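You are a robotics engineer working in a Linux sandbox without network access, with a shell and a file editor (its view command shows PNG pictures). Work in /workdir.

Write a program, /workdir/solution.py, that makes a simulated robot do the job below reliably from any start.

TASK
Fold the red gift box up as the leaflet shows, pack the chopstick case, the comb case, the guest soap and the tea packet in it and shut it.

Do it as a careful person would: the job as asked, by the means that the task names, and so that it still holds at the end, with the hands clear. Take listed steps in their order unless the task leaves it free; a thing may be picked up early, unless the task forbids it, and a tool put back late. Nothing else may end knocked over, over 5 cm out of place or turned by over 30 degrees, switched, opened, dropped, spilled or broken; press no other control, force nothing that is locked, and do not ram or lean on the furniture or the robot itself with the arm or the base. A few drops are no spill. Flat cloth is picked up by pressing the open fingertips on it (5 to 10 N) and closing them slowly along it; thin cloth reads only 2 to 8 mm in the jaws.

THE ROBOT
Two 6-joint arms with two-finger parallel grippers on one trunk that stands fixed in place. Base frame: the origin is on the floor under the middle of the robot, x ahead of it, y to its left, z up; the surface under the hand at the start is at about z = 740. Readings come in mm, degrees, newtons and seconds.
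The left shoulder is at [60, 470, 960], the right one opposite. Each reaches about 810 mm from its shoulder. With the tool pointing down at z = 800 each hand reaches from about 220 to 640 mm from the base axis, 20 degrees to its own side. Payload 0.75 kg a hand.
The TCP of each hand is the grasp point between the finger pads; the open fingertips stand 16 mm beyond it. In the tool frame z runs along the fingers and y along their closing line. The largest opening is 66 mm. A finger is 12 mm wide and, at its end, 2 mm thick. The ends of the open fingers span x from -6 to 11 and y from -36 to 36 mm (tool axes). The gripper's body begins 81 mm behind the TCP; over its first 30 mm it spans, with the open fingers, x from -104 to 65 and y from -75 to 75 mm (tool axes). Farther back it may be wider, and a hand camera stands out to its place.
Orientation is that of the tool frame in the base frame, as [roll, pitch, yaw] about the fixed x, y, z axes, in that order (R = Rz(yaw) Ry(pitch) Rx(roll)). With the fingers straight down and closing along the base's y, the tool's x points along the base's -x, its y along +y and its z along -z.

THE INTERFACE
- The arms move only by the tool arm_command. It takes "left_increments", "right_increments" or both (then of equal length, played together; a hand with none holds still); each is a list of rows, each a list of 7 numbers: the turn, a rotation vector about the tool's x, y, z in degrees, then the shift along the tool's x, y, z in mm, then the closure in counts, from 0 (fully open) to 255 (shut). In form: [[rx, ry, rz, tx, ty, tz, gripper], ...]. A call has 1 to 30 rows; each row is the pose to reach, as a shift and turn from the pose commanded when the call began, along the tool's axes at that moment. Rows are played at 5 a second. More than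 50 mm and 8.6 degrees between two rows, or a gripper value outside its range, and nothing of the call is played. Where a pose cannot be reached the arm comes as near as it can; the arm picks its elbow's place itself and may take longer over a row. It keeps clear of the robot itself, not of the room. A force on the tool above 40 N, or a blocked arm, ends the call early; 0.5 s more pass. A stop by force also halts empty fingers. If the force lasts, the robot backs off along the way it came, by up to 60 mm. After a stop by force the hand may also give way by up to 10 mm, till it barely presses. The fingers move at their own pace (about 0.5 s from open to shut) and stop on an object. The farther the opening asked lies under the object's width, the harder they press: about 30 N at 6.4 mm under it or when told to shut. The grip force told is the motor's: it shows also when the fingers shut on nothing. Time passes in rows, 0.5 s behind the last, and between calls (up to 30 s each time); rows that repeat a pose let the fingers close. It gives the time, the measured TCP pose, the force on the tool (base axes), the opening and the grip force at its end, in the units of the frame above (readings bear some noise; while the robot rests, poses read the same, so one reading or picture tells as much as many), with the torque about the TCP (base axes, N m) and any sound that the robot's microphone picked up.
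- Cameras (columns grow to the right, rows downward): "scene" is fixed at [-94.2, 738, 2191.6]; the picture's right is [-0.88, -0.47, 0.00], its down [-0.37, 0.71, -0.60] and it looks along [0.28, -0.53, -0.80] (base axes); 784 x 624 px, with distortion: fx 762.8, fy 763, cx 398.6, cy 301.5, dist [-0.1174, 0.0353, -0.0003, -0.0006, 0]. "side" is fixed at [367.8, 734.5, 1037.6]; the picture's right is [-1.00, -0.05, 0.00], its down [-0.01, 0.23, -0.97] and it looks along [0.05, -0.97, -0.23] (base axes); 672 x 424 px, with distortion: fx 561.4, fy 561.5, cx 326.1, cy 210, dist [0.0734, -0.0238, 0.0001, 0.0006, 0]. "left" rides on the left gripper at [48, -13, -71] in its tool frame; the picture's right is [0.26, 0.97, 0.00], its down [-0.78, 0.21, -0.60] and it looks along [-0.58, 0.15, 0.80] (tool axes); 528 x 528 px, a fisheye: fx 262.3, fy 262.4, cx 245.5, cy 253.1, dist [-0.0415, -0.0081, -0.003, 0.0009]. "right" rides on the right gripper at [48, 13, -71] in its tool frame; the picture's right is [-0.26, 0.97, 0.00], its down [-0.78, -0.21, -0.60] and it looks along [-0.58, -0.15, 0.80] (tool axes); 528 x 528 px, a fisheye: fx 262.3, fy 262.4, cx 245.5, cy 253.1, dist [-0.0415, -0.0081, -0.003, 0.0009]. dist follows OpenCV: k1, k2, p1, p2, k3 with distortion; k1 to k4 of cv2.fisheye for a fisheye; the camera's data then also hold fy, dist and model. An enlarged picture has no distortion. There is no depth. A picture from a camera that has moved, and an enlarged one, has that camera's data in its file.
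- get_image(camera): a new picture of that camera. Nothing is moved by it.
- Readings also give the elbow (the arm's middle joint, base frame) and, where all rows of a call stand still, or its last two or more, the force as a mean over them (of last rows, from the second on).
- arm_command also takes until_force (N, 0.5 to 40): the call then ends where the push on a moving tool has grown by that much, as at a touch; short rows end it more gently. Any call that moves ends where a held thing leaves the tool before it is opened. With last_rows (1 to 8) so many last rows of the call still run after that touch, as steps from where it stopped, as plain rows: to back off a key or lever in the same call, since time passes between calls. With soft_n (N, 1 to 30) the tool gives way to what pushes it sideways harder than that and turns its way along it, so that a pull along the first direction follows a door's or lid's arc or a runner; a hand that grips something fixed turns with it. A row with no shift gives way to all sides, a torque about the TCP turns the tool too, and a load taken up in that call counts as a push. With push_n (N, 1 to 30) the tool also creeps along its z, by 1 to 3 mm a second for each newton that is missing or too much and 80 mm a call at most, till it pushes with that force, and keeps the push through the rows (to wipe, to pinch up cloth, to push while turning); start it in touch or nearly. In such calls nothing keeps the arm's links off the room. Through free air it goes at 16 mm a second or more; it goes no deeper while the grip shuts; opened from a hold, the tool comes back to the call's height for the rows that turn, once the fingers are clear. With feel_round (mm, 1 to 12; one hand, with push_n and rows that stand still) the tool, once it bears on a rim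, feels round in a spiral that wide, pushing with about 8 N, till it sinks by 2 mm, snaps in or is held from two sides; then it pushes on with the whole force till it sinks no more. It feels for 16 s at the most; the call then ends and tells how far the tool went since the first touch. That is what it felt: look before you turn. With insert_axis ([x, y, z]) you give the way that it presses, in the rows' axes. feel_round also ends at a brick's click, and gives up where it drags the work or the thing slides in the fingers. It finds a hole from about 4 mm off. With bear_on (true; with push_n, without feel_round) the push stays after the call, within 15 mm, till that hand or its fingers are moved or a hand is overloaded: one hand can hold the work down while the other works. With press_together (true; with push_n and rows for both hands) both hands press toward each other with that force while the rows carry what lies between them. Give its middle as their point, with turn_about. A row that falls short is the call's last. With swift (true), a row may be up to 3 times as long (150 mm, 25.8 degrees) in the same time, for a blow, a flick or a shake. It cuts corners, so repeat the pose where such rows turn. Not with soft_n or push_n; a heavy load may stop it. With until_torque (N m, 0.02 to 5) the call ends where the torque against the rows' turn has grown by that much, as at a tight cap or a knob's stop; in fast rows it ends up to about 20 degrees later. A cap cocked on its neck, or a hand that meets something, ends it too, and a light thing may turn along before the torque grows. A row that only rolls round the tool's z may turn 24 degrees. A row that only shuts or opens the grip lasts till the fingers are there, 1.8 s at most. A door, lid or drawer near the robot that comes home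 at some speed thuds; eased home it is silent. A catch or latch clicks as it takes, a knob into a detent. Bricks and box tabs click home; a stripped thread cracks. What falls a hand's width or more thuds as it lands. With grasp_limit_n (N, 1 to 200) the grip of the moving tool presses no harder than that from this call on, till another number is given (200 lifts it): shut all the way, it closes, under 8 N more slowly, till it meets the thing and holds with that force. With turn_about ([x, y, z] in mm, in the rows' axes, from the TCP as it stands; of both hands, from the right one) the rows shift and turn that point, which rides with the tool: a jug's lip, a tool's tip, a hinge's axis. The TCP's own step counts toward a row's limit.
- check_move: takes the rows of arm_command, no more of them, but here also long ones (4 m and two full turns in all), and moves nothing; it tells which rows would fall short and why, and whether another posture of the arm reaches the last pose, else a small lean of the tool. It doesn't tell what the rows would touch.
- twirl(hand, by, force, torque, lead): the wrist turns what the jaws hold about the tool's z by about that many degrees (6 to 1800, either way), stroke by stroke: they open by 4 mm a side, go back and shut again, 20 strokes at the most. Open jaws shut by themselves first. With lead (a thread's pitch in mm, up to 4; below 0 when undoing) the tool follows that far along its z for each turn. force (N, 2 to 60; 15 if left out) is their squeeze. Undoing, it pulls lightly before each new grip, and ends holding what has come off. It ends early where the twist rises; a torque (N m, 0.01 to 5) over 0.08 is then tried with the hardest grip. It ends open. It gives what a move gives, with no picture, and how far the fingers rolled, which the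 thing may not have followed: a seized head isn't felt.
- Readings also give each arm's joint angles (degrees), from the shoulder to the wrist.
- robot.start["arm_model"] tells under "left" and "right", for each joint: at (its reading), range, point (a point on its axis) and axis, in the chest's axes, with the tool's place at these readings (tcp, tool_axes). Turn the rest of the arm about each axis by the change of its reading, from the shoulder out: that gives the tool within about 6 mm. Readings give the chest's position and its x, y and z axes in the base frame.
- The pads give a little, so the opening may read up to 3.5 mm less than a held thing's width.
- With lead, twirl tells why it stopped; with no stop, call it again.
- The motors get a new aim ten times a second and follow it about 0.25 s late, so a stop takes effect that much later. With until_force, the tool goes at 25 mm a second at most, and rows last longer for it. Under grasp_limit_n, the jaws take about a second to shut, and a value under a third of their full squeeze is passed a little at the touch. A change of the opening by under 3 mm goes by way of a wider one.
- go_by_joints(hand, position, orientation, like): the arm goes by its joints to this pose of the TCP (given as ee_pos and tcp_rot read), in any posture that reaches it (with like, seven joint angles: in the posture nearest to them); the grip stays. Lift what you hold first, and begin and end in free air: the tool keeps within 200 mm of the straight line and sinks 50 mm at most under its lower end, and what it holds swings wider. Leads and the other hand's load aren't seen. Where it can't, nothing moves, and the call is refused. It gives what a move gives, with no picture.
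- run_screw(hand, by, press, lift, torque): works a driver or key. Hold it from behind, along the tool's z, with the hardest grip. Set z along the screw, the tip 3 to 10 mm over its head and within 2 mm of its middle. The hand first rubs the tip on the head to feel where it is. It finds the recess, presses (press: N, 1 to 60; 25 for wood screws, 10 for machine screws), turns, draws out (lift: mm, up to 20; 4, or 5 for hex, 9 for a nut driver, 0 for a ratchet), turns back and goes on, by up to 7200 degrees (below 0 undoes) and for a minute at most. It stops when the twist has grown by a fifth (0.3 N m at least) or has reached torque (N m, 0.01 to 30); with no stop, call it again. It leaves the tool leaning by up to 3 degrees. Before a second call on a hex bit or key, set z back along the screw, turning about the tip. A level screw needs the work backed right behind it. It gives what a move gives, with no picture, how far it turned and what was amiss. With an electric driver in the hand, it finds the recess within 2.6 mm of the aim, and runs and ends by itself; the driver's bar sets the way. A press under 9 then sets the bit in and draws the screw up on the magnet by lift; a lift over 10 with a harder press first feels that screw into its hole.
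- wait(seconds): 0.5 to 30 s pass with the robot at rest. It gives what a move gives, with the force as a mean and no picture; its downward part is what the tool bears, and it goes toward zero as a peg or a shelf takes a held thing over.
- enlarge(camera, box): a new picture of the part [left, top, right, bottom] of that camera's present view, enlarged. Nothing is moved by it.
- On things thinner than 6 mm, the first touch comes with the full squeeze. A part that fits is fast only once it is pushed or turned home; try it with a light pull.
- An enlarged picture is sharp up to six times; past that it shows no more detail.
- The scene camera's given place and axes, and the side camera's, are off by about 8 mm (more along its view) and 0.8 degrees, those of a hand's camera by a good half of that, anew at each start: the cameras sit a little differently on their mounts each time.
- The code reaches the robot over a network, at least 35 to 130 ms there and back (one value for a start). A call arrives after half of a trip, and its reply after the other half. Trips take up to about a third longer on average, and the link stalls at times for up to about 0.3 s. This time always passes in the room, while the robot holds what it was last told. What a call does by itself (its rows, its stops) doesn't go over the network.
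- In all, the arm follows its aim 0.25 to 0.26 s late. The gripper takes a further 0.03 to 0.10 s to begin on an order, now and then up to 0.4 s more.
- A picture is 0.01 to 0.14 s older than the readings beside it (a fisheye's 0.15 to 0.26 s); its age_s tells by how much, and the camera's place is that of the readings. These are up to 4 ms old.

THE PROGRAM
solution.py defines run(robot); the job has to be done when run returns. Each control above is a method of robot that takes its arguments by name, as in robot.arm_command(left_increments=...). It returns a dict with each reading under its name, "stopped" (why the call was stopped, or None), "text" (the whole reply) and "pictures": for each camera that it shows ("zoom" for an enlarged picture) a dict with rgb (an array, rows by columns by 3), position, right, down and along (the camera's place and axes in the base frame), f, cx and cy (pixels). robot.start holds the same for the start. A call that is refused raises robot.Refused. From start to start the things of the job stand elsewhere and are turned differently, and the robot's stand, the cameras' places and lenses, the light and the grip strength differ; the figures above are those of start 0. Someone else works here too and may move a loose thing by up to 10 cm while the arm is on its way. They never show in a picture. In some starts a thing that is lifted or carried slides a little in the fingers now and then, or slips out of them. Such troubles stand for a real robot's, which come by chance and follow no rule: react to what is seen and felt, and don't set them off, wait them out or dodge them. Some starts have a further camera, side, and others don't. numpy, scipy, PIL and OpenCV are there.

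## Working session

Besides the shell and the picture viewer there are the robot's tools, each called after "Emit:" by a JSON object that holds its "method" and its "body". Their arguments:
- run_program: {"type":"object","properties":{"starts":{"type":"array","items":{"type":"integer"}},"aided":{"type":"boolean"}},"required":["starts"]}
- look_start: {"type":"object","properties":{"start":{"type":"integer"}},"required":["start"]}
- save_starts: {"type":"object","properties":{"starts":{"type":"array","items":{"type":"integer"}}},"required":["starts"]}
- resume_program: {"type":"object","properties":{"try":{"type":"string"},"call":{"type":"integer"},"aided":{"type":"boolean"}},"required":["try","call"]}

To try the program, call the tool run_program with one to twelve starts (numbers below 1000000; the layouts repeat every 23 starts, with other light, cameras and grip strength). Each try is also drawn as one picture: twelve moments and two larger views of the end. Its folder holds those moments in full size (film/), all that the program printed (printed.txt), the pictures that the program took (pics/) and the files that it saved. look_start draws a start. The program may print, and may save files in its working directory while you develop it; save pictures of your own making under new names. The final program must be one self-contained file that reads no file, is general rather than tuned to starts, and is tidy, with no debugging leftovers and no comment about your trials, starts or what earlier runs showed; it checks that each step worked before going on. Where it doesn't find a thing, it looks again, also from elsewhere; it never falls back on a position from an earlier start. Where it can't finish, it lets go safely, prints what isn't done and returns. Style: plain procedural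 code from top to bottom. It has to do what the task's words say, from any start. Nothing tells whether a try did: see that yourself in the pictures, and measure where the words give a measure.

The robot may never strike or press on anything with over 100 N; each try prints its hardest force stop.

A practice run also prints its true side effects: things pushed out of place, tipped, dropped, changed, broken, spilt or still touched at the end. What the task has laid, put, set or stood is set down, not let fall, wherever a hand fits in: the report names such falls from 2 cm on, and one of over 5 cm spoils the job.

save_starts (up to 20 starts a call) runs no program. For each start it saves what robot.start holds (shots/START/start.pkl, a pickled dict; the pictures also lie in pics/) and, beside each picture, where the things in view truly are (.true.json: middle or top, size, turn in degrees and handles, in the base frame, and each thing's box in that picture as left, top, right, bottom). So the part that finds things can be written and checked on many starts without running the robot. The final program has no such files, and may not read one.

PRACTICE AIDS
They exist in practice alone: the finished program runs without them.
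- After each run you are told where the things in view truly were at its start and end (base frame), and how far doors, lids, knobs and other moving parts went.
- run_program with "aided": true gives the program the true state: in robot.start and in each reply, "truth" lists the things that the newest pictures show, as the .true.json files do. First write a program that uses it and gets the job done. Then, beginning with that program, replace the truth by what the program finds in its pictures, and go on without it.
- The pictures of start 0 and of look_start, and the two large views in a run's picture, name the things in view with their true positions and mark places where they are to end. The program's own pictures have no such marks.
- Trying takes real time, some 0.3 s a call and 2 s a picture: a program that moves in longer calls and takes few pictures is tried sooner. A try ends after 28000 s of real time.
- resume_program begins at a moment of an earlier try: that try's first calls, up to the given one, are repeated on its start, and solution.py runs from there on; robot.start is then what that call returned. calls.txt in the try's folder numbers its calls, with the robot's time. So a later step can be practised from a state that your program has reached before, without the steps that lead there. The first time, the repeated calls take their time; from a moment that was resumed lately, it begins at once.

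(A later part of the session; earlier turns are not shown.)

Emit:
{"method": "run_program", "body": {"starts": [69,70,71,72,73,74,75,76,77,78,79,80], "aided": true}}

```text
start 69: the program ran to its end; ended at 1118 s after 593 calls; force stops 0; side effects: none; picture: runs/061_start69/film.png
truly, at the start (base frame, mm): red gift box middle [388.0, -198.0, 741.0], turned -109.0 degrees; chopstick case middle [323.0, 181.0, 748.0], turned -43.0 degrees; red gift box inside top [392.0, -199.0, 742.0], turned -109.0 degrees; comb case middle [441.0, -465.0, 748.0], turned -15.0 degrees; guest soap middle [525.0, 72.0, 749.0], turned 24.0 degrees; tea packet middle [553.0, -480.0, 749.0], turned -177.0 degrees; red gift box right inner wall middle [326.0, -378.0, 741.0], turned to 0.0 degrees (shut 90.0, open 0.0); red gift box right wall top middle [336.0, -349.0, 741.0], turned to 0.0 degrees (shut 90.0, open 0.0); red gift box right outer wall middle [346.0, -320.0, 741.0], turned to 0.0 degrees (shut 90.0, open 0.0); red gift box right back ear middle [427.0, -341.0, 741.0], turned to 0.0 degrees (shut 90.0, open 0.0); red gift box right front ear middle [270.0, -287.0, 741.0], turned to -0.0 degrees (shut 90.0, open 0.0); red gift box right lid wing middle [512.0, -361.0, 741.0], turned to 0.0 degrees (shut 90.0, open 0.0); red gift box left front ear middle [350.0, -55.0, 741.0], turned to -0.0 degrees (shut 90.0, open 0.0); red gift box back wall middle [468.0, -225.0, 741.0], turned to -0.0 degrees (shut 90.0, open 0.0); red gift box left wall top middle [440.0, -46.0, 741.0], turned to 0.0 degrees (shut 90.0, open 0.0); red gift box left inner wall middle [450.0, -18.0, 741.0], turned to 0.0 degrees (shut 90.0, open 0.0)
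truly, at the end (base frame, mm): red gift box middle [352.0, -28.0, 741.0], turned -91.0 degrees; chopstick case middle [269.0, 168.0, 748.0], turned 30.0 degrees; red gift box inside top [356.0, -28.0, 742.0], turned -91.0 degrees; comb case middle [441.0, -465.0, 748.0], turned -15.0 degrees; guest soap middle [347.0, 25.0, 751.0], turned -1.0 degrees; tea packet middle [345.0, -81.0, 751.0], turned 180.0 degrees; red gift box left lid wing middle [418.0, 85.0, 854.0], turned to 0.8 degrees (shut 90.0, open 0.0); knurled post middle [325.0, 295.0, 780.0], turned 90.0 degrees; knurled post middle [415.0, 295.0, 780.0], turned 90.0 degrees; red gift box left wall top middle [354.0, 71.0, 798.0], turned to 89.6 degrees (shut 90.0, open 0.0); offer board middle [542.0, 310.0, 815.0], turned -90.0 degrees; red gift box left outer wall middle [354.0, 73.0, 770.0], turned to 89.5 degrees (shut 90.0, open 0.0); red gift box left inner wall middle [354.0, 69.0, 770.0], turned to 90.6 degrees (shut 90.0, open 0.0); red gift box left back ear middle [387.0, 70.0, 770.0], turned to 89.5 degrees (shut 90.0, open 0.0); red gift box left front ear middle [320.0, 72.0, 770.0], turned to 89.5 degrees (shut 90.0, open 0.0); red gift box tuck flap middle [421.0, -29.0, 933.0], turned to -0.0 degrees (shut 90.0, open 0.0)
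truly, parts that move: red gift box right inner wall turns from 90 (shut) to 0 (open) degrees: 0 at the start, 0 to 101.6 on the way, 91 at the end; red gift box right wall top turns from 90 (shut) to 0 (open) degrees: 0 at the start, 0 to 128.6 on the way, 89.4 at the end; red gift box right outer wall turns from 90 (shut) to 0 (open) degrees: 0 at the start, 0 to 90 on the way, 89.5 at the end; red gift box right back ear turns from 90 (shut) to 0 (open) degrees: 0 at the start, -1.2 to 146.5 on the way, 89.5 at the end; red gift box right front ear turns from 90 (shut) to 0 (open) degrees: -0 at the start, -8.2 to 145.9 on the way, 89.5 at the end; red gift box right lid wing turns from 90 (shut) to 0 (open) degrees: 0 at the start, 0 to 1 on the way, 0.4 at the end; red gift box left front ear turns from 90 (shut) to 0 (open) degrees: -0 at the start, -8.1 to 147.9 on the way, 89.5 at the end; red gift box back wall turns from 90 (shut) to 0 (open) degrees: -0 at the start, -0.7 to 85.5 on the way, 85.5 at the end
FAILED in pack_things 589 Failed('the comb case does not stay in the hand')

start 70: the program ran to its end; ended at 1196 s after 633 calls; force stops 0; side effects: none; picture: runs/061_start70/film.png
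truly, at the start (base frame, mm): red gift box middle [371.0, -160.0, 741.0], turned -95.0 degrees; chopstick case middle [405.0, 179.0, 748.0], turned -20.0 degrees; red gift box inside top [375.0, -160.0, 742.0], turned -95.0 degrees; comb case middle [573.0, -459.0, 748.0], turned -76.0 degrees; guest soap middle [341.0, 293.0, 749.0], turned 175.0 degrees; tea packet middle [559.0, -361.0, 749.0], turned 176.0 degrees; red gift box left inner wall middle [388.0, 30.0, 741.0], turned to 0.0 degrees (shut 90.0, open 0.0); red gift box left wall top middle [385.0, 0.0, 741.0], turned to 0.0 degrees (shut 90.0, open 0.0); red gift box left front ear middle [299.0, -30.0, 741.0], turned to -0.0 degrees (shut 90.0, open 0.0); red gift box left outer wall middle [382.0, -31.0, 741.0], turned to 0.0 degrees (shut 90.0, open 0.0); red gift box left back ear middle [464.0, -45.0, 741.0], turned to 0.0 degrees (shut 90.0, open 0.0); red gift box right outer wall middle [360.0, -289.0, 741.0], turned to 0.0 degrees (shut 90.0, open 0.0); red gift box right front ear middle [278.0, -276.0, 741.0], turned to -0.0 degrees (shut 90.0, open 0.0); red gift box right wall top middle [358.0, -320.0, 741.0], turned to 0.0 degrees (shut 90.0, open 0.0); red gift box front wall middle [287.0, -153.0, 741.0], turned to 0.0 degrees (shut 90.0, open 0.0); knurled post middle [325.0, 345.0, 780.0], turned 90.0 degrees
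truly, at the end (base frame, mm): red gift box middle [337.0, -28.0, 741.0], turned -89.0 degrees; chopstick case middle [326.0, -22.0, 768.0], turned -91.0 degrees; red gift box inside top [341.0, -27.0, 742.0], turned -89.0 degrees; comb case middle [339.0, -25.0, 750.0], turned 0.0 degrees; guest soap middle [334.0, 31.0, 751.0], turned 0.0 degrees; tea packet middle [338.0, -80.0, 751.0], turned 1.0 degrees; knurled post middle [325.0, 345.0, 780.0], turned 90.0 degrees; knurled post middle [415.0, 345.0, 780.0], turned 90.0 degrees; red gift box left wall top middle [336.0, 71.0, 798.0], turned to 91.8 degrees (shut 90.0, open 0.0); red gift box right wall top middle [338.0, -126.0, 798.0], turned to 91.3 degrees (shut 90.0, open 0.0); red gift box left outer wall middle [336.0, 74.0, 770.0], turned to 89.5 degrees (shut 90.0, open 0.0); red gift box left lid wing middle [340.0, 66.0, 775.0], turned to 88.1 degrees (shut 90.0, open 0.0); red gift box right outer wall middle [338.0, -129.0, 770.0], turned to 89.5 degrees (shut 90.0, open 0.0); red gift box left back ear middle [369.0, 71.0, 769.0], turned to 89.5 degrees (shut 90.0, open 0.0); red gift box right lid wing middle [342.0, -120.0, 775.0], turned to 88.6 degrees (shut 90.0, open 0.0); red gift box right back ear middle [371.0, -126.0, 769.0], turned to 89.5 degrees (shut 90.0, open 0.0)
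truly, parts that move: red gift box left inner wall turns from 90 (shut) to 0 (open) degrees: 0 at the start, 0 to 106.4 on the way, 88.2 at the end; red gift box left wall top turns from 90 (shut) to 0 (open) degrees: 0 at the start, -1 to 130.5 on the way, 91.8 at the end; red gift box left front ear turns from 90 (shut) to 0 (open) degrees: -0 at the start, -10.4 to 146.6 on the way, 89.5 at the end; red gift box left outer wall turns from 90 (shut) to 0 (open) degrees: 0 at the start, -0.1 to 90.8 on the way, 89.5 at the end; red gift box left back ear turns from 90 (shut) to 0 (open) degrees: 0 at the start, -12.2 to 152.2 on the way, 89.5 at the end; red gift box right outer wall turns from 90 (shut) to 0 (open) degrees: 0 at the start, 0 to 90.1 on the way, 89.5 at the end; red gift box right front ear turns from 90 (shut) to 0 (open) degrees: -0 at the start, -10.4 to 148.3 on the way, 89.5 at the end; red gift box right wall top turns from 90 (shut) to 0 (open) degrees: 0 at the start, 0 to 127 on the way, 91.3 at the end
DONE 1196 cpu 38

start 71: the program ran to its end; ended at 740 s after 421 calls; force stops 1, the hardest at 40 N; side effects: gift box right side is still touched; gift box left side is still touched; gift box left inner is still touched; picture: runs/061_start71/film.png
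truly, at the start (base frame, mm): red gift box middle [402.0, -102.0, 741.0], turned -127.0 degrees; chopstick case middle [324.0, 193.0, 748.0], turned 54.0 degrees; red gift box inside top [405.0, -105.0, 742.0], turned -127.0 degrees; comb case middle [300.0, -528.0, 748.0], turned -64.0 degrees; guest soap middle [502.0, 108.0, 751.0], turned 73.0 degrees; tea packet middle [413.0, -440.0, 749.0], turned -32.0 degrees; red gift box right lid wing middle [469.0, -295.0, 741.0], turned to 0.0 degrees (shut 90.0, open 0.0); red gift box front wall middle [335.0, -52.0, 741.0], turned to 0.0 degrees (shut 90.0, open 0.0); red gift box left front ear middle [410.0, 46.0, 741.0], turned to -0.0 degrees (shut 90.0, open 0.0); red gift box right back ear middle [394.0, -250.0, 741.0], turned to -0.0 degrees (shut 90.0, open 0.0); red gift box left outer wall middle [480.0, 1.0, 741.0], turned to -0.0 degrees (shut 90.0, open 0.0); red gift box left wall top middle [499.0, 26.0, 741.0], turned to -0.0 degrees (shut 90.0, open 0.0); red gift box left inner wall middle [517.0, 50.0, 741.0], turned to -0.0 degrees (shut 90.0, open 0.0); red gift box lid middle [536.0, -203.0, 741.0], turned to 0.0 degrees (shut 90.0, open 0.0); red gift box right inner wall middle [287.0, -255.0, 741.0], turned to -0.0 degrees (shut 90.0, open 0.0); red gift box right wall top middle [306.0, -230.0, 741.0], turned to -0.0 degrees (shut 90.0, open 0.0)
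truly, at the end (base frame, mm): red gift box middle [422.0, 42.0, 741.0], turned -90.0 degrees; chopstick case middle [339.0, 245.0, 748.0], turned 53.0 degrees; red gift box inside top [426.0, 42.0, 742.0], turned -90.0 degrees; comb case middle [300.0, -528.0, 748.0], turned -64.0 degrees; guest soap middle [409.0, 202.0, 749.0], turned -1.0 degrees; tea packet middle [413.0, -440.0, 749.0], turned -32.0 degrees; red gift box left outer wall middle [421.0, 142.0, 770.0], turned to 90.0 degrees (shut 90.0, open 0.0); red gift box left inner wall middle [421.0, 138.0, 770.0], turned to 89.3 degrees (shut 90.0, open 0.0); red gift box right wall top middle [423.0, -45.0, 797.0], turned to 71.7 degrees (shut 90.0, open 0.0); red gift box left front ear middle [387.0, 140.0, 770.0], turned to 89.6 degrees (shut 90.0, open 0.0); red gift box right inner wall middle [422.0, -15.0, 797.0], turned to 6.5 degrees (shut 90.0, open 0.0); red gift box left wall top middle [421.0, 140.0, 798.0], turned to 91.2 degrees (shut 90.0, open 0.0); red gift box left back ear middle [456.0, 140.0, 770.0], turned to 89.6 degrees (shut 90.0, open 0.0); red gift box right outer wall middle [423.0, -53.0, 769.0], turned to 101.7 degrees (shut 90.0, open 0.0); red gift box right front ear middle [368.0, -33.0, 768.0], turned to 170.5 degrees (shut 90.0, open 0.0); red gift box right back ear middle [477.0, -32.0, 768.0], turned to 170.2 degrees (shut 90.0, open 0.0)
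truly, parts that move: red gift box right lid wing turns from 90 (shut) to 0 (open) degrees: 0 at the start, 0 to 0.4 on the way, 0.2 at the end; red gift box front wall turns from 90 (shut) to 0 (open) degrees: 0 at the start, 0 to 144.4 on the way, 85.2 at the end; red gift box left front ear turns from 90 (shut) to 0 (open) degrees: -0 at the start, -7.6 to 146.7 on the way, 89.6 at the end; red gift box right back ear turns from 90 (shut) to 0 (open) degrees: -0 at the start, -1.2 to 172 on the way, 170.2 at the end; red gift box left outer wall turns from 90 (shut) to 0 (open) degrees: -0 at the start, -0.1 to 90.8 on the way, 90 at the end; red gift box left wall top turns from 90 (shut) to 0 (open) degrees: -0 at the start, -1.4 to 125.5 on the way, 91.2 at the end; red gift box left inner wall turns from 90 (shut) to 0 (open) degrees: -0 at the start, -0 to 105 on the way, 89.3 at the end; red gift box lid turns from 90 (shut) to 0 (open) degrees: 0 at the start, 0 to 5.2 on the way, 0.8 at the end
FAILED in lock_right_side 417 Stopped('stopped in row 3 (right hand): the force on the tool passed its limit at 40 N (the readings are from after the stop); the commanded pose is now the measured one')

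start 72: the program ran to its end; ended at 1180 s after 649 calls; force stops 0; side effects: none; picture: runs/061_start72/film.png
truly, at the start (base frame, mm): red gift box middle [354.0, -122.0, 741.0], turned -61.0 degrees; chopstick case middle [342.0, 250.0, 748.0], turned -51.0 degrees; red gift box inside top [357.0, -120.0, 742.0], turned -61.0 degrees; comb case middle [422.0, -419.0, 748.0], turned 14.0 degrees; guest soap middle [521.0, 156.0, 749.0], turned 93.0 degrees; tea packet middle [587.0, -398.0, 749.0], turned -158.0 degrees; red gift box right inner wall middle [447.0, -288.0, 741.0], turned to 0.0 degrees (shut 90.0, open 0.0); red gift box right wall top middle [432.0, -262.0, 741.0], turned to 0.0 degrees (shut 90.0, open 0.0); red gift box left wall top middle [275.0, 18.0, 741.0], turned to 0.0 degrees (shut 90.0, open 0.0); red gift box right outer wall middle [417.0, -235.0, 741.0], turned to 0.0 degrees (shut 90.0, open 0.0); red gift box left inner wall middle [260.0, 44.0, 741.0], turned to 0.0 degrees (shut 90.0, open 0.0); red gift box left outer wall middle [290.0, -9.0, 741.0], turned to 0.0 degrees (shut 90.0, open 0.0); red gift box right front ear middle [342.0, -270.0, 741.0], turned to -0.0 degrees (shut 90.0, open 0.0); red gift box left back ear middle [366.0, 26.0, 741.0], turned to 0.0 degrees (shut 90.0, open 0.0); red gift box left front ear middle [221.0, -55.0, 741.0], turned to -0.0 degrees (shut 90.0, open 0.0); red gift box right back ear middle [486.0, -188.0, 741.0], turned to 0.0 degrees (shut 90.0, open 0.0)
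truly, at the end (base frame, mm): red gift box middle [347.0, -20.0, 741.0], turned -90.0 degrees; chopstick case middle [343.0, -32.0, 768.0], turned -101.0 degrees; red gift box inside top [351.0, -20.0, 742.0], turned -90.0 degrees; comb case middle [348.0, -21.0, 750.0], turned 180.0 degrees; guest soap middle [344.0, 31.0, 751.0], turned -1.0 degrees; tea packet middle [346.0, -68.0, 751.0], turned 178.0 degrees; knurled post middle [325.0, 345.0, 780.0], turned 90.0 degrees; knurled post middle [415.0, 345.0, 780.0], turned 90.0 degrees; red gift box left wall top middle [346.0, 79.0, 798.0], turned to 92.4 degrees (shut 90.0, open 0.0); red gift box right wall top middle [347.0, -119.0, 798.0], turned to 93.0 degrees (shut 90.0, open 0.0); red gift box left outer wall middle [346.0, 81.0, 770.0], turned to 89.5 degrees (shut 90.0, open 0.0); offer board middle [542.0, 360.0, 815.0], turned -90.0 degrees; red gift box right outer wall middle [347.0, -121.0, 770.0], turned to 89.5 degrees (shut 90.0, open 0.0); red gift box left lid wing middle [349.0, 73.0, 775.0], turned to 88.1 degrees (shut 90.0, open 0.0); red gift box right lid wing middle [350.0, -113.0, 775.0], turned to 88.7 degrees (shut 90.0, open 0.0); red gift box right back ear middle [380.0, -118.0, 769.0], turned to 89.5 degrees (shut 90.0, open 0.0)
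truly, parts that move: red gift box right inner wall turns from 90 (shut) to 0 (open) degrees: 0 at the start, 0 to 98.4 on the way, 86.6 at the end; red gift box right wall top turns from 90 (shut) to 0 (open) degrees: 0 at the start, 0 to 128.1 on the way, 93 at the end; red gift box left wall top turns from 90 (shut) to 0 (open) degrees: 0 at the start, -1.3 to 125.1 on the way, 92.4 at the end; red gift box right outer wall turns from 90 (shut) to 0 (open) degrees: 0 at the start, 0 to 90.3 on the way, 89.5 at the end; red gift box left inner wall turns from 90 (shut) to 0 (open) degrees: 0 at the start, 0 to 106.6 on the way, 87.7 at the end; red gift box left outer wall turns from 90 (shut) to 0 (open) degrees: 0 at the start, -0.1 to 90.9 on the way, 89.5 at the end; red gift box right front ear turns from 90 (shut) to 0 (open) degrees: -0 at the start, -6 to 150.4 on the way, 89.5 at the end; red gift box left back ear turns from 90 (shut) to 0 (open) degrees: 0 at the start, -12 to 148.8 on the way, 89.5 at the end
DONE 1180 cpu 39

start 73: the program ran to its end; ended at 148 s after 105 calls; force stops 0; side effects: none; picture: runs/061_start73/film.png
truly, at the start (base frame, mm): red gift box middle [374.0, -106.0, 741.0], turned -63.0 degrees; chopstick case middle [261.0, 217.0, 748.0], turned -87.0 degrees; red gift box inside top [378.0, -104.0, 742.0], turned -63.0 degrees; comb case middle [298.0, -530.0, 748.0], turned 37.0 degrees; guest soap middle [610.0, 84.0, 750.0], turned -140.0 degrees; tea packet middle [474.0, -404.0, 749.0], turned 13.0 degrees; red gift box left wall top middle [301.0, 37.0, 741.0], turned to 0.0 degrees (shut 90.0, open 0.0); red gift box left inner wall middle [288.0, 64.0, 741.0], turned to 0.0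 degrees (shut 90.0, open 0.0); red gift box left outer wall middle [315.0, 10.0, 741.0], turned to 0.0 degrees (shut 90.0, open 0.0); red gift box right front ear middle [357.0, -253.0, 741.0], turned to -0.0 degrees (shut 90.0, open 0.0); red gift box left front ear middle [245.0, -34.0, 741.0], turned to -0.0 degrees (shut 90.0, open 0.0); red gift box left back ear middle [392.0, 42.0, 741.0], turned to 0.0 degrees (shut 90.0, open 0.0); red gift box right wall top middle [448.0, -248.0, 741.0], turned to -0.0 degrees (shut 90.0, open 0.0); red gift box right inner wall middle [461.0, -275.0, 741.0], turned to -0.0 degrees (shut 90.0, open 0.0); red gift box right outer wall middle [433.0, -221.0, 741.0], turned to -0.0 degrees (shut 90.0, open 0.0); red gift box front wall middle [300.0, -144.0, 741.0], turned to 0.0 degrees (shut 90.0, open 0.0)
truly, at the end (base frame, mm): red gift box middle [378.0, -107.0, 741.0], turned -62.0 degrees; chopstick case middle [261.0, 217.0, 748.0], turned -87.0 degrees; red gift box inside top [381.0, -105.0, 742.0], turned -62.0 degrees; comb case middle [298.0, -530.0, 748.0], turned 37.0 degrees; guest soap middle [612.0, 84.0, 750.0], turned -140.0 degrees; tea packet middle [347.0, -404.0, 749.0], turned -1.0 degrees; red gift box right front ear middle [361.0, -254.0, 741.0], turned to 0.0 degrees (shut 90.0, open 0.0); red gift box right inner wall middle [466.0, -276.0, 741.0], turned to -0.0 degrees (shut 90.0, open 0.0); red gift box right wall top middle [452.0, -249.0, 741.0], turned to -0.0 degrees (shut 90.0, open 0.0); red gift box right outer wall middle [438.0, -221.0, 741.0], turned to 0.0 degrees (shut 90.0, open 0.0); knurled post middle [325.0, 345.0, 780.0], turned 90.0 degrees; red gift box front wall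 middle [303.0, -146.0, 741.0], turned to 0.1 degrees (shut 90.0, open 0.0); red gift box right back ear middle [508.0, -177.0, 741.0], turned to 0.0 degrees (shut 90.0, open 0.0); numeral rail middle [300.0, 540.0, 758.0], turned -90.0 degrees; knurled post middle [415.0, 345.0, 780.0], turned 90.0 degrees; price stand base middle [425.0, 540.0, 751.0], turned -90.0 degrees
truly, parts that move: red gift box left wall top turns from 90 (shut) to 0 (open) degrees: 0 at the start, 0 to 0 on the way, -0 at the end; red gift box left inner wall turns from 90 (shut) to 0 (open) degrees: 0 at the start, 0 to 0 on the way, -0 at the end; red gift box left outer wall turns from 90 (shut) to 0 (open) degrees: 0 at the start, 0 to 0.1 on the way, 0.1 at the end; red gift box right front ear turns from 90 (shut) to 0 (open) degrees: -0 at the start, -0 to -0 on the way, 0 at the end; red gift box left front ear turns from 90 (shut) to 0 (open) degrees: -0 at the start, -0 to -0 on the way, 0 at the end; red gift box left back ear turns from 90 (shut) to 0 (open) degrees: 0 at the start, 0 to 0 on the way, 0 at the end; red gift box right wall top turns from 90 (shut) to 0 (open) degrees: -0 at the start, -0 to -0 on the way, -0 at the end; red gift box right inner wall turns from 90 (shut) to 0 (open) degrees: -0 at the start, -0 to -0 on the way, -0 at the end
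FAILED in clear_the_way 101 Failed('the guest soap cannot be laid aside')

start 74: the program ran to its end; ended at 1167 s after 639 calls; force stops 0; side effects: none; picture: runs/061_start74/film.png
truly, at the start (base frame, mm): red gift box middle [363.0, -113.0, 741.0], turned -100.0 degrees; chopstick case middle [397.0, 193.0, 748.0], turned -157.0 degrees; red gift box inside top [367.0, -114.0, 742.0], turned -100.0 degrees; comb case middle [296.0, -409.0, 748.0], turned 105.0 degrees; guest soap middle [406.0, 285.0, 749.0], turned -149.0 degrees; tea packet middle [441.0, -380.0, 749.0], turned 24.0 degrees; red gift box right back ear middle [424.0, -248.0, 741.0], turned to 0.0 degrees (shut 90.0, open 0.0); red gift box right outer wall middle [341.0, -241.0, 741.0], turned to 0.0 degrees (shut 90.0, open 0.0); red gift box right wall top middle [336.0, -271.0, 741.0], turned to 0.0 degrees (shut 90.0, open 0.0); red gift box right inner wall middle [331.0, -301.0, 741.0], turned to 0.0 degrees (shut 90.0, open 0.0); red gift box right lid wing middle [511.0, -254.0, 741.0], turned to 0.0 degrees (shut 90.0, open 0.0); red gift box left front ear middle [302.0, 22.0, 741.0], turned to -0.0 degrees (shut 90.0, open 0.0); red gift box right front ear middle [261.0, -220.0, 741.0], turned to -0.0 degrees (shut 90.0, open 0.0); red gift box back wall middle [446.0, -127.0, 741.0], turned to -0.0 degrees (shut 90.0, open 0.0); red gift box left outer wall middle [385.0, 15.0, 741.0], turned to 0.0 degrees (shut 90.0, open 0.0); red gift box left wall top middle [390.0, 45.0, 741.0], turned to 0.0 degrees (shut 90.0, open 0.0)
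truly, at the end (base frame, mm): red gift box middle [330.0, -29.0, 741.0], turned -90.0 degrees; chopstick case middle [318.0, -22.0, 768.0], turned 89.0 degrees; red gift box inside top [334.0, -29.0, 742.0], turned -90.0 degrees; comb case middle [332.0, -30.0, 750.0], turned -177.0 degrees; guest soap middle [324.0, 28.0, 751.0], turned -176.0 degrees; tea packet middle [328.0, -84.0, 751.0], turned -180.0 degrees; knurled post middle [325.0, 345.0, 780.0], turned 90.0 degrees; knurled post middle [415.0, 345.0, 780.0], turned 90.0 degrees; red gift box left wall top middle [330.0, 70.0, 798.0], turned to 92.1 degrees (shut 90.0, open 0.0); red gift box right wall top middle [330.0, -128.0, 798.0], turned to 90.9 degrees (shut 90.0, open 0.0); red gift box left outer wall middle [330.0, 72.0, 770.0], turned to 89.5 degrees (shut 90.0, open 0.0); red gift box left lid wing middle [333.0, 64.0, 775.0], turned to 88.1 degrees (shut 90.0, open 0.0); red gift box left back ear middle [363.0, 69.0, 769.0], turned to 89.5 degrees (shut 90.0, open 0.0); red gift box right outer wall middle [330.0, -130.0, 770.0], turned to 89.5 degrees (shut 90.0, open 0.0); red gift box left inner wall middle [330.0, 67.0, 770.0], turned to 87.9 degrees (shut 90.0, open 0.0); red gift box right back ear middle [363.0, -128.0, 769.0], turned to 89.5 degrees (shut 90.0, open 0.0)
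truly, parts that move: red gift box right back ear turns from 90 (shut) to 0 (open) degrees: 0 at the start, -1.2 to 148.1 on the way, 89.5 at the end; red gift box right outer wall turns from 90 (shut) to 0 (open) degrees: 0 at the start, 0 to 90.4 on the way, 89.5 at the end; red gift box right wall top turns from 90 (shut) to 0 (open) degrees: 0 at the start, 0 to 130.7 on the way, 90.9 at the end; red gift box right inner wall turns from 90 (shut) to 0 (open) degrees: 0 at the start, 0 to 105.5 on the way, 88.7 at the end; red gift box right lid wing turns from 90 (shut) to 0 (open) degrees: 0 at the start, -0.8 to 147.8 on the way, 88.6 at the end; red gift box left front ear turns from 90 (shut) to 0 (open) degrees: -0 at the start, -13.2 to 147.4 on the way, 89.5 at the end; red gift box right front ear turns from 90 (shut) to 0 (open) degrees: -0 at the start, -13.2 to 151.6 on the way, 89.5 at the end; red gift box back wall turns from 90 (shut) to 0 (open) degrees: -0 at the start, -0.8 to 87.8 on the way, 87.7 at the end
FAILED in close_box 635 Failed('the lid does not stay shut')

start 75: the program ran to its end; ended at 937 s after 525 calls; force stops 0; side effects: none; picture: runs/061_start75/film.png
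truly, at the start (base frame, mm): red gift box middle [325.0, -95.0, 741.0], turned -87.0 degrees; chopstick case middle [380.0, 207.0, 748.0], turned 61.0 degrees; red gift box inside top [329.0, -95.0, 742.0], turned -87.0 degrees; comb case middle [463.0, -514.0, 748.0], turned -70.0 degrees; guest soap middle [544.0, 100.0, 749.0], turned -96.0 degrees; tea packet middle [552.0, -351.0, 749.0], turned 0.0 degrees; red gift box left outer wall middle [318.0, 34.0, 741.0], turned to 0.0 degrees (shut 90.0, open 0.0); red gift box left wall top middle [316.0, 65.0, 741.0], turned to 0.0 degrees (shut 90.0, open 0.0); red gift box left front ear middle [235.0, 23.0, 741.0], turned to -0.0 degrees (shut 90.0, open 0.0); red gift box left inner wall middle [314.0, 95.0, 741.0], turned to 0.0 degrees (shut 90.0, open 0.0); red gift box right inner wall middle [335.0, -285.0, 741.0], turned to 0.0 degrees (shut 90.0, open 0.0); red gift box right wall top middle [334.0, -255.0, 741.0], turned to 0.0 degrees (shut 90.0, open 0.0); red gift box right outer wall middle [332.0, -224.0, 741.0], turned to 0.0 degrees (shut 90.0, open 0.0); red gift box left back ear middle [401.0, 32.0, 741.0], turned to 0.0 degrees (shut 90.0, open 0.0); red gift box right back ear middle [414.0, -213.0, 741.0], turned to 0.0 degrees (shut 90.0, open 0.0); red gift box front wall middle [241.0, -100.0, 741.0], turned to 0.0 degrees (shut 90.0, open 0.0)
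truly, at the end (base frame, mm): red gift box middle [354.0, -22.0, 741.0], turned -91.0 degrees; chopstick case middle [264.0, 216.0, 748.0], turned 0.0 degrees; red gift box inside top [358.0, -22.0, 742.0], turned -91.0 degrees; comb case middle [463.0, -514.0, 748.0], turned -70.0 degrees; guest soap middle [349.0, 28.0, 751.0], turned -1.0 degrees; tea packet middle [342.0, -75.0, 751.0], turned 179.0 degrees; red gift box left lid wing middle [421.0, 91.0, 854.0], turned to 0.9 degrees (shut 90.0, open 0.0); knurled post middle [325.0, 345.0, 780.0], turned 90.0 degrees; knurled post middle [415.0, 345.0, 780.0], turned 90.0 degrees; red gift box left wall top middle [356.0, 77.0, 798.0], turned to 89.0 degrees (shut 90.0, open 0.0); offer board middle [542.0, 360.0, 815.0], turned -90.0 degrees; red gift box left outer wall middle [356.0, 79.0, 770.0], turned to 89.5 degrees (shut 90.0, open 0.0); red gift box left back ear middle [389.0, 76.0, 770.0], turned to 89.5 degrees (shut 90.0, open 0.0); red gift box left inner wall middle [355.0, 75.0, 770.0], turned to 91.2 degrees (shut 90.0, open 0.0); red gift box left front ear middle [322.0, 77.0, 770.0], turned to 89.5 degrees (shut 90.0, open 0.0); red gift box tuck flap middle [425.0, -23.0, 933.0], turned to -0.0 degrees (shut 90.0, open 0.0)
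truly, parts that move: red gift box left outer wall turns from 90 (shut) to 0 (open) degrees: 0 at the start, -0.1 to 91 on the way, 89.5 at the end; red gift box left wall top turns from 90 (shut) to 0 (open) degrees: 0 at the start, -0.6 to 130.9 on the way, 89 at the end; red gift box left front ear turns from 90 (shut) to 0 (open) degrees: -0 at the start, -9.4 to 147.1 on the way, 89.5 at the end; red gift box left inner wall turns from 90 (shut) to 0 (open) degrees: 0 at the start, 0 to 108.3 on the way, 91.2 at the end; red gift box right inner wall turns from 90 (shut) to 0 (open) degrees: 0 at the start, 0 to 105.4 on the way, 91.2 at the end; red gift box right wall top turns from 90 (shut) to 0 (open) degrees: 0 at the start, 0 to 126.8 on the way, 89.2 at the end; red gift box right outer wall turns from 90 (shut) to 0 (open) degrees: 0 at the start, 0 to 90.2 on the way, 89.5 at the end; red gift box left back ear turns from 90 (shut) to 0 (open) degrees: 0 at the start, -9.8 to 149.8 on the way, 89.5 at the end
FAILED in pack_things 521 Failed('the comb case does not stay in the hand')

start 76: the program ran to its end; ended at 1167 s after 635 calls; force stops 0; side effects: none; picture: runs/061_start76/film.png
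truly, at the start (base frame, mm): red gift box middle [345.0, -85.0, 741.0], turned -60.0 degrees; chopstick case middle [396.0, 224.0, 748.0], turned -7.0 degrees; red gift box inside top [348.0, -83.0, 742.0], turned -60.0 degrees; comb case middle [282.0, -401.0, 748.0], turned 115.0 degrees; guest soap middle [518.0, 134.0, 750.0], turned -48.0 degrees; tea packet middle [459.0, -384.0, 749.0], turned -99.0 degrees; red gift box left back ear middle [354.0, 63.0, 741.0], turned to 0.0 degrees (shut 90.0, open 0.0); red gift box left outer wall middle [279.0, 26.0, 741.0], turned to 0.0 degrees (shut 90.0, open 0.0); red gift box left wall top middle [264.0, 53.0, 741.0], turned to -0.0 degrees (shut 90.0, open 0.0); red gift box back wall middle [418.0, -43.0, 741.0], turned to -0.0 degrees (shut 90.0, open 0.0); red gift box left lid wing middle [434.0, 99.0, 741.0], turned to 0.0 degrees (shut 90.0, open 0.0); red gift box left inner wall middle [248.0, 79.0, 741.0], turned to -0.0 degrees (shut 90.0, open 0.0); red gift box right inner wall middle [441.0, -250.0, 741.0], turned to -0.0 degrees (shut 90.0, open 0.0); red gift box lid middle [490.0, 0.0, 741.0], turned to -0.0 degrees (shut 90.0, open 0.0); red gift box right wall top middle [426.0, -224.0, 741.0], turned to -0.0 degrees (shut 90.0, open 0.0); red gift box left front ear middle [211.0, -21.0, 741.0], turned to 0.0 degrees (shut 90.0, open 0.0)
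truly, at the end (base frame, mm): red gift box middle [329.0, -36.0, 741.0], turned -89.0 degrees; chopstick case middle [317.0, -39.0, 768.0], turned -90.0 degrees; red gift box inside top [333.0, -35.0, 742.0], turned -89.0 degrees; comb case middle [332.0, -32.0, 750.0], turned 1.0 degrees; guest soap middle [326.0, 24.0, 751.0], turned -179.0 degrees; tea packet middle [328.0, -91.0, 751.0], turned 2.0 degrees; knurled post middle [325.0, 345.0, 780.0], turned 90.0 degrees; knurled post middle [415.0, 345.0, 780.0], turned 90.0 degrees; red gift box right wall top middle [330.0, -134.0, 798.0], turned to 89.8 degrees (shut 90.0, open 0.0); red gift box left wall top middle [327.0, 63.0, 798.0], turned to 90.6 degrees (shut 90.0, open 0.0); red gift box right outer wall middle [330.0, -137.0, 770.0], turned to 89.5 degrees (shut 90.0, open 0.0); red gift box left outer wall middle [327.0, 65.0, 770.0], turned to 89.6 degrees (shut 90.0, open 0.0); red gift box left lid wing middle [326.0, 58.0, 775.0], turned to 88.1 degrees (shut 90.0, open 0.0); red gift box right lid wing middle [329.0, -127.0, 775.0], turned to 92.4 degrees (shut 90.0, open 0.0); red gift box right back ear middle [361.0, -134.0, 767.0], turned to 89.5 degrees (shut 90.0, open 0.0); red gift box right inner wall middle [330.0, -132.0, 770.0], turned to 89.7 degrees (shut 90.0, open 0.0)
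truly, parts that move: red gift box left back ear turns from 90 (shut) to 0 (open) degrees: 0 at the start, -11.7 to 149.6 on the way, 89.5 at the end; red gift box left outer wall turns from 90 (shut) to 0 (open) degrees: 0 at the start, -0.1 to 90.9 on the way, 89.6 at the end; red gift box left wall top turns from 90 (shut) to 0 (open) degrees: -0 at the start, -1.3 to 127 on the way, 90.6 at the end; red gift box back wall turns from 90 (shut) to 0 (open) degrees: -0 at the start, -0.8 to 91.4 on the way, 91.3 at the end; red gift box left lid wing turns from 90 (shut) to 0 (open) degrees: 0 at the start, -11.1 to 147.7 on the way, 88.1 at the end; red gift box left inner wall turns from 90 (shut) to 0 (open) degrees: -0 at the start, -0 to 107.1 on the way, 89.4 at the end; red gift box right inner wall turns from 90 (shut) to 0 (open) degrees: -0 at the start, -0 to 104.9 on the way, 89.7 at the end; red gift box lid turns from 90 (shut) to 0 (open) degrees: -0 at the start, -3.4 to 90.8 on the way, 90.8 at the end
DONE 1167 cpu 37

start 77: the program ran to its end; ended at 214 s after 154 calls; force stops 0; side effects: none; picture: runs/061_start77/film.png
truly, at the start (base frame, mm): red gift box middle [406.0, -130.0, 741.0], turned -122.0 degrees; chopstick case middle [602.0, 90.0, 748.0], turned 145.0 degrees; red gift box inside top [409.0, -132.0, 742.0], turned -122.0 degrees; comb case middle [362.0, -394.0, 748.0], turned 77.0 degrees; guest soap middle [455.0, 140.0, 749.0], turned 112.0 degrees; tea packet middle [682.0, -351.0, 749.0], turned -167.0 degrees; red gift box left front ear middle [402.0, 19.0, 741.0], turned to -0.0 degrees (shut 90.0, open 0.0); red gift box right lid wing middle [488.0, -317.0, 741.0], turned to 0.0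 degrees (shut 90.0, open 0.0); red gift box right back ear middle [410.0, -278.0, 741.0], turned to 0.0 degrees (shut 90.0, open 0.0); red gift box front wall middle [335.0, -85.0, 741.0], turned to 0.0 degrees (shut 90.0, open 0.0); red gift box left outer wall middle [475.0, -20.0, 741.0], turned to 0.0 degrees (shut 90.0, open 0.0); red gift box left wall top middle [492.0, 6.0, 741.0], turned to 0.0 degrees (shut 90.0, open 0.0); red gift box lid middle [548.0, -220.0, 741.0], turned to -0.0 degrees (shut 90.0, open 0.0); red gift box left inner wall middle [508.0, 31.0, 741.0], turned to 0.0 degrees (shut 90.0, open 0.0); red gift box back wall middle [478.0, -175.0, 741.0], turned to -0.0 degrees (shut 90.0, open 0.0); red gift box tuck flap middle [616.0, -263.0, 741.0], turned to -0.0 degrees (shut 90.0, open 0.0)
truly, at the end (base frame, mm): red gift box middle [410.0, -130.0, 741.0], turned -123.0 degrees; chopstick case middle [271.0, 166.0, 748.0], turned 31.0 degrees; red gift box inside top [413.0, -132.0, 742.0], turned -123.0 degrees; comb case middle [362.0, -394.0, 748.0], turned 77.0 degrees; guest soap middle [455.0, 140.0, 749.0], turned 112.0 degrees; tea packet middle [682.0, -351.0, 749.0], turned -167.0 degrees; knurled post middle [325.0, 345.0, 780.0], turned 90.0 degrees; red gift box left front ear middle [406.0, 18.0, 741.0], turned to 0.0 degrees (shut 90.0, open 0.0); knurled post middle [415.0, 345.0, 780.0], turned 90.0 degrees; red gift box front wall middle [339.0, -85.0, 741.0], turned to 0.1 degrees (shut 90.0, open 0.0); red gift box left inner wall middle [512.0, 31.0, 741.0], turned to -0.0 degrees (shut 90.0, open 0.0); red gift box left wall top middle [496.0, 5.0, 741.0], turned to -0.0 degrees (shut 90.0, open 0.0); red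 gift box right inner wall middle [307.0, -291.0, 741.0], turned to -0.0 degrees (shut 90.0, open 0.0); red gift box left outer wall middle [479.0, -21.0, 741.0], turned to 0.0 degrees (shut 90.0, open 0.0); red gift box right wall top middle [323.0, -265.0, 741.0], turned to -0.0 degrees (shut 90.0, open 0.0); red gift box right back ear middle [413.0, -278.0, 741.0], turned to 0.0 degrees (shut 90.0, open 0.0)
truly, parts that move: red gift box left front ear turns from 90 (shut) to 0 (open) degrees: -0 at the start, -0 to -0 on the way, 0 at the end; red gift box right lid wing turns from 90 (shut) to 0 (open) degrees: 0 at the start, 0 to 0 on the way, 0 at the end; red gift box right back ear turns from 90 (shut) to 0 (open) degrees: 0 at the start, 0 to 0 on the way, 0 at the end; red gift box front wall turns from 90 (shut) to 0 (open) degrees: 0 at the start, 0 to 0.1 on the way, 0.1 at the end; red gift box left outer wall turns from 90 (shut) to 0 (open) degrees: 0 at the start, 0 to 0 on the way, 0 at the end; red gift box left wall top turns from 90 (shut) to 0 (open) degrees: 0 at the start, 0 to 0 on the way, -0 at the end; red gift box lid turns from 90 (shut) to 0 (open) degrees: -0 at the start, -0 to -0 on the way, -0 at the end; red gift box left inner wall turns from 90 (shut) to 0 (open) degrees: 0 at the start, 0 to 0 on the way, -0 at the end
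FAILED in clear_the_way 150 Failed('the comb case does not stay in the hand')

start 78: the program ran to its end; ended at 648 s after 359 calls; force stops 0; side effects: gift box is still touched; gift box left side is still touched; gift box front is still touched; picture: runs/061_start78/film.png
truly, at the start (base frame, mm): red gift box middle [362.0, -110.0, 741.0], turned -92.0 degrees; chopstick case middle [322.0, 215.0, 748.0], turned -45.0 degrees; red gift box inside top [366.0, -110.0, 742.0], turned -92.0 degrees; comb case middle [309.0, -510.0, 748.0], turned -144.0 degrees; guest soap middle [538.0, 106.0, 749.0], turned 88.0 degrees; tea packet middle [552.0, -375.0, 749.0], turned 98.0 degrees; red gift box left front ear middle [283.0, 15.0, 741.0], turned to -0.0 degrees (shut 90.0, open 0.0); red gift box left outer wall middle [366.0, 20.0, 741.0], turned to 0.0 degrees (shut 90.0, open 0.0); red gift box left wall top middle [367.0, 51.0, 741.0], turned to 0.0 degrees (shut 90.0, open 0.0); red gift box left inner wall middle [367.0, 81.0, 741.0], turned to 0.0 degrees (shut 90.0, open 0.0); red gift box front wall middle [278.0, -107.0, 741.0], turned to 0.0 degrees (shut 90.0, open 0.0); red gift box right inner wall middle [357.0, -300.0, 741.0], turned to 0.0 degrees (shut 90.0, open 0.0); red gift box right wall top middle [358.0, -270.0, 741.0], turned to 0.0 degrees (shut 90.0, open 0.0); red gift box left back ear middle [448.0, 11.0, 741.0], turned to 0.0 degrees (shut 90.0, open 0.0); red gift box right back ear middle [442.0, -235.0, 741.0], turned to 0.0 degrees (shut 90.0, open 0.0); red gift box right outer wall middle [359.0, -239.0, 741.0], turned to 0.0 degrees (shut 90.0, open 0.0)
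truly, at the end (base frame, mm): red gift box middle [376.0, -101.0, 741.0], turned -90.0 degrees; chopstick case middle [272.0, 224.0, 748.0], turned 0.0 degrees; red gift box inside top [380.0, -101.0, 742.0], turned -90.0 degrees; comb case middle [309.0, -510.0, 748.0], turned -144.0 degrees; guest soap middle [392.0, 205.0, 749.0], turned -1.0 degrees; tea packet middle [556.0, -310.0, 749.0], turned 98.0 degrees; red gift box left inner wall middle [375.0, -5.0, 770.0], turned to 93.3 degrees (shut 90.0, open 0.0); red gift box left outer wall middle [375.0, 0.0, 770.0], turned to 89.6 degrees (shut 90.0, open 0.0); red gift box left front ear middle [341.0, -3.0, 771.0], turned to 89.5 degrees (shut 90.0, open 0.0); red gift box left wall top middle [375.0, -2.0, 798.0], turned to 86.0 degrees (shut 90.0, open 0.0); red gift box left back ear middle [409.0, -2.0, 770.0], turned to 89.5 degrees (shut 90.0, open 0.0); red gift box right front ear middle [317.0, -224.0, 768.0], turned to -0.5 degrees (shut 90.0, open 0.0); red gift box right outer wall middle [376.0, -231.0, 741.0], turned to 0.1 degrees (shut 90.0, open 0.0); red gift box front wall middle [317.0, -101.0, 769.0], turned to 83.5 degrees (shut 90.0, open 0.0); red gift box right wall top middle [377.0, -261.0, 743.0], turned to 40.0 degrees (shut 90.0, open 0.0); red gift box right back ear middle [435.0, -224.0, 768.0], turned to -0.9 degrees (shut 90.0, open 0.0)
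truly, parts that move: red gift box left front ear turns from 90 (shut) to 0 (open) degrees: -0 at the start, -10.7 to 147.5 on the way, 89.5 at the end; red gift box left outer wall turns from 90 (shut) to 0 (open) degrees: 0 at the start, -0.2 to 90.8 on the way, 89.6 at the end; red gift box left wall top turns from 90 (shut) to 0 (open) degrees: 0 at the start, -1.4 to 132.4 on the way, 86 at the end; red gift box left inner wall turns from 90 (shut) to 0 (open) degrees: 0 at the start, 0 to 96.8 on the way, 93.3 at the end; red gift box front wall turns from 90 (shut) to 0 (open) degrees: 0 at the start, 0 to 145.9 on the way, 83.5 at the end; red gift box right inner wall turns from 90 (shut) to 0 (open) degrees: 0 at the start, 0 to 18.3 on the way, 5.4 at the end; red gift box right wall top turns from 90 (shut) to 0 (open) degrees: 0 at the start, 0 to 74.2 on the way, 40 at the end; red gift box left back ear turns from 90 (shut) to 0 (open) degrees: 0 at the start, -12.2 to 151.2 on the way, 89.5 at the end
FAILED in lock_left_side 355 Failed('the left side wall did not click home')

start 79: the program ran to its end; ended at 5 s after 8 calls; force stops 0; side effects: none; picture: runs/061_start79/film.png
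truly, at the start (base frame, mm): red gift box middle [369.0, -85.0, 741.0], turned -68.0 degrees; chopstick case middle [326.0, 253.0, 748.0], turned 1.0 degrees; red gift box inside top [372.0, -83.0, 742.0], turned -68.0 degrees; comb case middle [400.0, -446.0, 748.0], turned -134.0 degrees; guest soap middle [592.0, 150.0, 749.0], turned 95.0 degrees; tea packet middle [592.0, -260.0, 749.0], turned 35.0 degrees; red gift box left wall top middle [308.0, 64.0, 741.0], turned to 0.0 degrees (shut 90.0, open 0.0); red gift box left outer wall middle [319.0, 35.0, 741.0], turned to 0.0 degrees (shut 90.0, open 0.0); red gift box left inner wall middle [296.0, 92.0, 741.0], turned to 0.0 degrees (shut 90.0, open 0.0); red gift box left back ear middle [398.0, 61.0, 741.0], turned to 0.0 degrees (shut 90.0, open 0.0); red gift box right wall top middle [430.0, -233.0, 741.0], turned to 0.0 degrees (shut 90.0, open 0.0); red gift box right inner wall middle [441.0, -261.0, 741.0], turned to 0.0 degrees (shut 90.0, open 0.0); red gift box right outer wall middle [418.0, -204.0, 741.0], turned to 0.0 degrees (shut 90.0, open 0.0); red gift box right front ear middle [339.0, -230.0, 741.0], turned to -0.0 degrees (shut 90.0, open 0.0); red gift box left front ear middle [245.0, -2.0, 741.0], turned to -0.0 degrees (shut 90.0, open 0.0); red gift box right back ear middle [492.0, -167.0, 741.0], turned to 0.0 degrees (shut 90.0, open 0.0)
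truly, at the end (base frame, mm): red gift box middle [369.0, -85.0, 741.0], turned -68.0 degrees; chopstick case middle [326.0, 253.0, 748.0], turned 1.0 degrees; red gift box inside top [372.0, -83.0, 742.0], turned -68.0 degrees; comb case middle [400.0, -446.0, 748.0], turned -134.0 degrees; guest soap middle [592.0, 150.0, 749.0], turned 95.0 degrees; tea packet middle [592.0, -260.0, 749.0], turned 35.0 degrees; knurled post middle [325.0, 345.0, 780.0], turned 90.0 degrees; knurled post middle [415.0, 345.0, 780.0], turned 90.0 degrees; numeral rail middle [300.0, 540.0, 758.0], turned -90.0 degrees; price stand base middle [425.0, 540.0, 751.0], turned -90.0 degrees; red gift box right front ear middle [339.0, -230.0, 741.0], turned to -0.0 degrees (shut 90.0, open 0.0); offer board middle [542.0, 360.0, 815.0], turned -90.0 degrees; red gift box right inner wall middle [441.0, -261.0, 741.0], turned to 0.0 degrees (shut 90.0, open 0.0); red gift box right wall top middle [430.0, -233.0, 741.0], turned to 0.0 degrees (shut 90.0, open 0.0); red gift box right outer wall middle [418.0, -204.0, 741.0], turned to 0.0 degrees (shut 90.0, open 0.0); board holder middle [540.0, 360.0, 748.0], turned -90.0 degrees
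truly, parts that move: red gift box left wall top turns from 90 (shut) to 0 (open) degrees: 0 at the start, 0 to 0 on the way, 0 at the end; red gift box left outer wall turns from 90 (shut) to 0 (open) degrees: 0 at the start, 0 to 0 on the way, 0 at the end; red gift box left inner wall turns from 90 (shut) to 0 (open) degrees: 0 at the start, 0 to 0 on the way, 0 at the end; red gift box left back ear turns from 90 (shut) to 0 (open) degrees: 0 at the start, 0 to 0 on the way, 0 at the end; red gift box right wall top turns from 90 (shut) to 0 (open) degrees: 0 at the start, 0 to 0 on the way, 0 at the end; red gift box right inner wall turns from 90 (shut) to 0 (open) degrees: 0 at the start, 0 to 0 on the way, 0 at the end; red gift box right outer wall turns from 90 (shut) to 0 (open) degrees: 0 at the start, 0 to 0 on the way, 0 at the end; red gift box right front ear turns from 90 (shut) to 0 (open) degrees: -0 at the start, -0 to -0 on the way, -0 at the end
FAILED in take_bearings 4 Failed('the flat box is not to be seen')

start 80: the program ran to its end; ended at 1235 s after 667 calls; force stops 0; side effects: none; picture: runs/061_start80/film.png
truly, at the start (base frame, mm): red gift box middle [340.0, -68.0, 741.0], turned -114.0 degrees; chopstick case middle [393.0, 214.0, 748.0], turned -62.0 degrees; red gift box inside top [344.0, -69.0, 742.0], turned -114.0 degrees; comb case middle [331.0, -492.0, 748.0], turned -78.0 degrees; guest soap middle [554.0, 142.0, 749.0], turned 100.0 degrees; tea packet middle [572.0, -325.0, 749.0], turned 172.0 degrees; red gift box right back ear middle [367.0, -214.0, 741.0], turned to 0.0 degrees (shut 90.0, open 0.0); red gift box right outer wall middle [288.0, -186.0, 741.0], turned to 0.0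 degrees (shut 90.0, open 0.0); red gift box right wall top middle [276.0, -214.0, 741.0], turned to 0.0 degrees (shut 90.0, open 0.0); red gift box right inner wall middle [263.0, -242.0, 741.0], turned to 0.0 degrees (shut 90.0, open 0.0); red gift box right lid wing middle [450.0, -240.0, 741.0], turned to 0.0 degrees (shut 90.0, open 0.0); red gift box back wall middle [418.0, -102.0, 741.0], turned to -0.0 degrees (shut 90.0, open 0.0); red gift box right front ear middle [215.0, -147.0, 741.0], turned to -0.0 degrees (shut 90.0, open 0.0); red gift box lid middle [494.0, -136.0, 741.0], turned to -0.0 degrees (shut 90.0, open 0.0); red gift box left front ear middle [314.0, 78.0, 741.0], turned to -0.0 degrees (shut 90.0, open 0.0); red gift box front wall middle [263.0, -34.0, 741.0], turned to 0.0 degrees (shut 90.0, open 0.0)
truly, at the end (base frame, mm): red gift box middle [345.0, -27.0, 741.0], turned -88.0 degrees; chopstick case middle [336.0, -38.0, 768.0], turned 88.0 degrees; red gift box inside top [349.0, -26.0, 742.0], turned -88.0 degrees; comb case middle [350.0, -26.0, 750.0], turned -179.0 degrees; guest soap middle [344.0, 32.0, 751.0], turned -3.0 degrees; tea packet middle [347.0, -79.0, 751.0], turned -179.0 degrees; knurled post middle [325.0, 345.0, 780.0], turned 90.0 degrees; knurled post middle [415.0, 345.0, 780.0], turned 90.0 degrees; red gift box left wall top middle [342.0, 72.0, 798.0], turned to 91.0 degrees (shut 90.0, open 0.0); red gift box right wall top middle [348.0, -125.0, 798.0], turned to 90.9 degrees (shut 90.0, open 0.0); red gift box left outer wall middle [342.0, 74.0, 770.0], turned to 89.5 degrees (shut 90.0, open 0.0); red gift box left lid wing middle [347.0, 67.0, 774.0], turned to 88.1 degrees (shut 90.0,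 open 0.0); red gift box left back ear middle [376.0, 73.0, 770.0], turned to 89.5 degrees (shut 90.0, open 0.0); offer board middle [542.0, 360.0, 815.0], turned -90.0 degrees; red gift box right outer wall middle [348.0, -128.0, 770.0], turned to 89.5 degrees (shut 90.0, open 0.0); red gift box left inner wall middle [342.0, 70.0, 770.0], turned to 89.1 degrees (shut 90.0, open 0.0)
truly, parts that move: red gift box right back ear turns from 90 (shut) to 0 (open) degrees: 0 at the start, -1.2 to 147 on the way, 89.5 at the end; red gift box right outer wall turns from 90 (shut) to 0 (open) degrees: 0 at the start, 0 to 90.3 on the way, 89.5 at the end; red gift box right wall top turns from 90 (shut) to 0 (open) degrees: 0 at the start, 0 to 127.5 on the way, 90.9 at the end; red gift box right inner wall turns from 90 (shut) to 0 (open) degrees: 0 at the start, 0 to 99.7 on the way, 88.6 at the end; red gift box right lid wing turns from 90 (shut) to 0 (open) degrees: 0 at the start, 0 to 149.3 on the way, 88.8 at the end; red gift box back wall turns from 90 (shut) to 0 (open) degrees: -0 at the start, -0.8 to 85.9 on the way, 85.9 at the end; red gift box right front ear turns from 90 (shut) to 0 (open) degrees: -0 at the start, -9.2 to 151.4 on the way, 89.5 at the end; red gift box lid turns from 90 (shut) to 0 (open) degrees: -0 at the start, -3 to 96.2 on the way, 96.2 at the end
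DONE 1235 cpu 42
```

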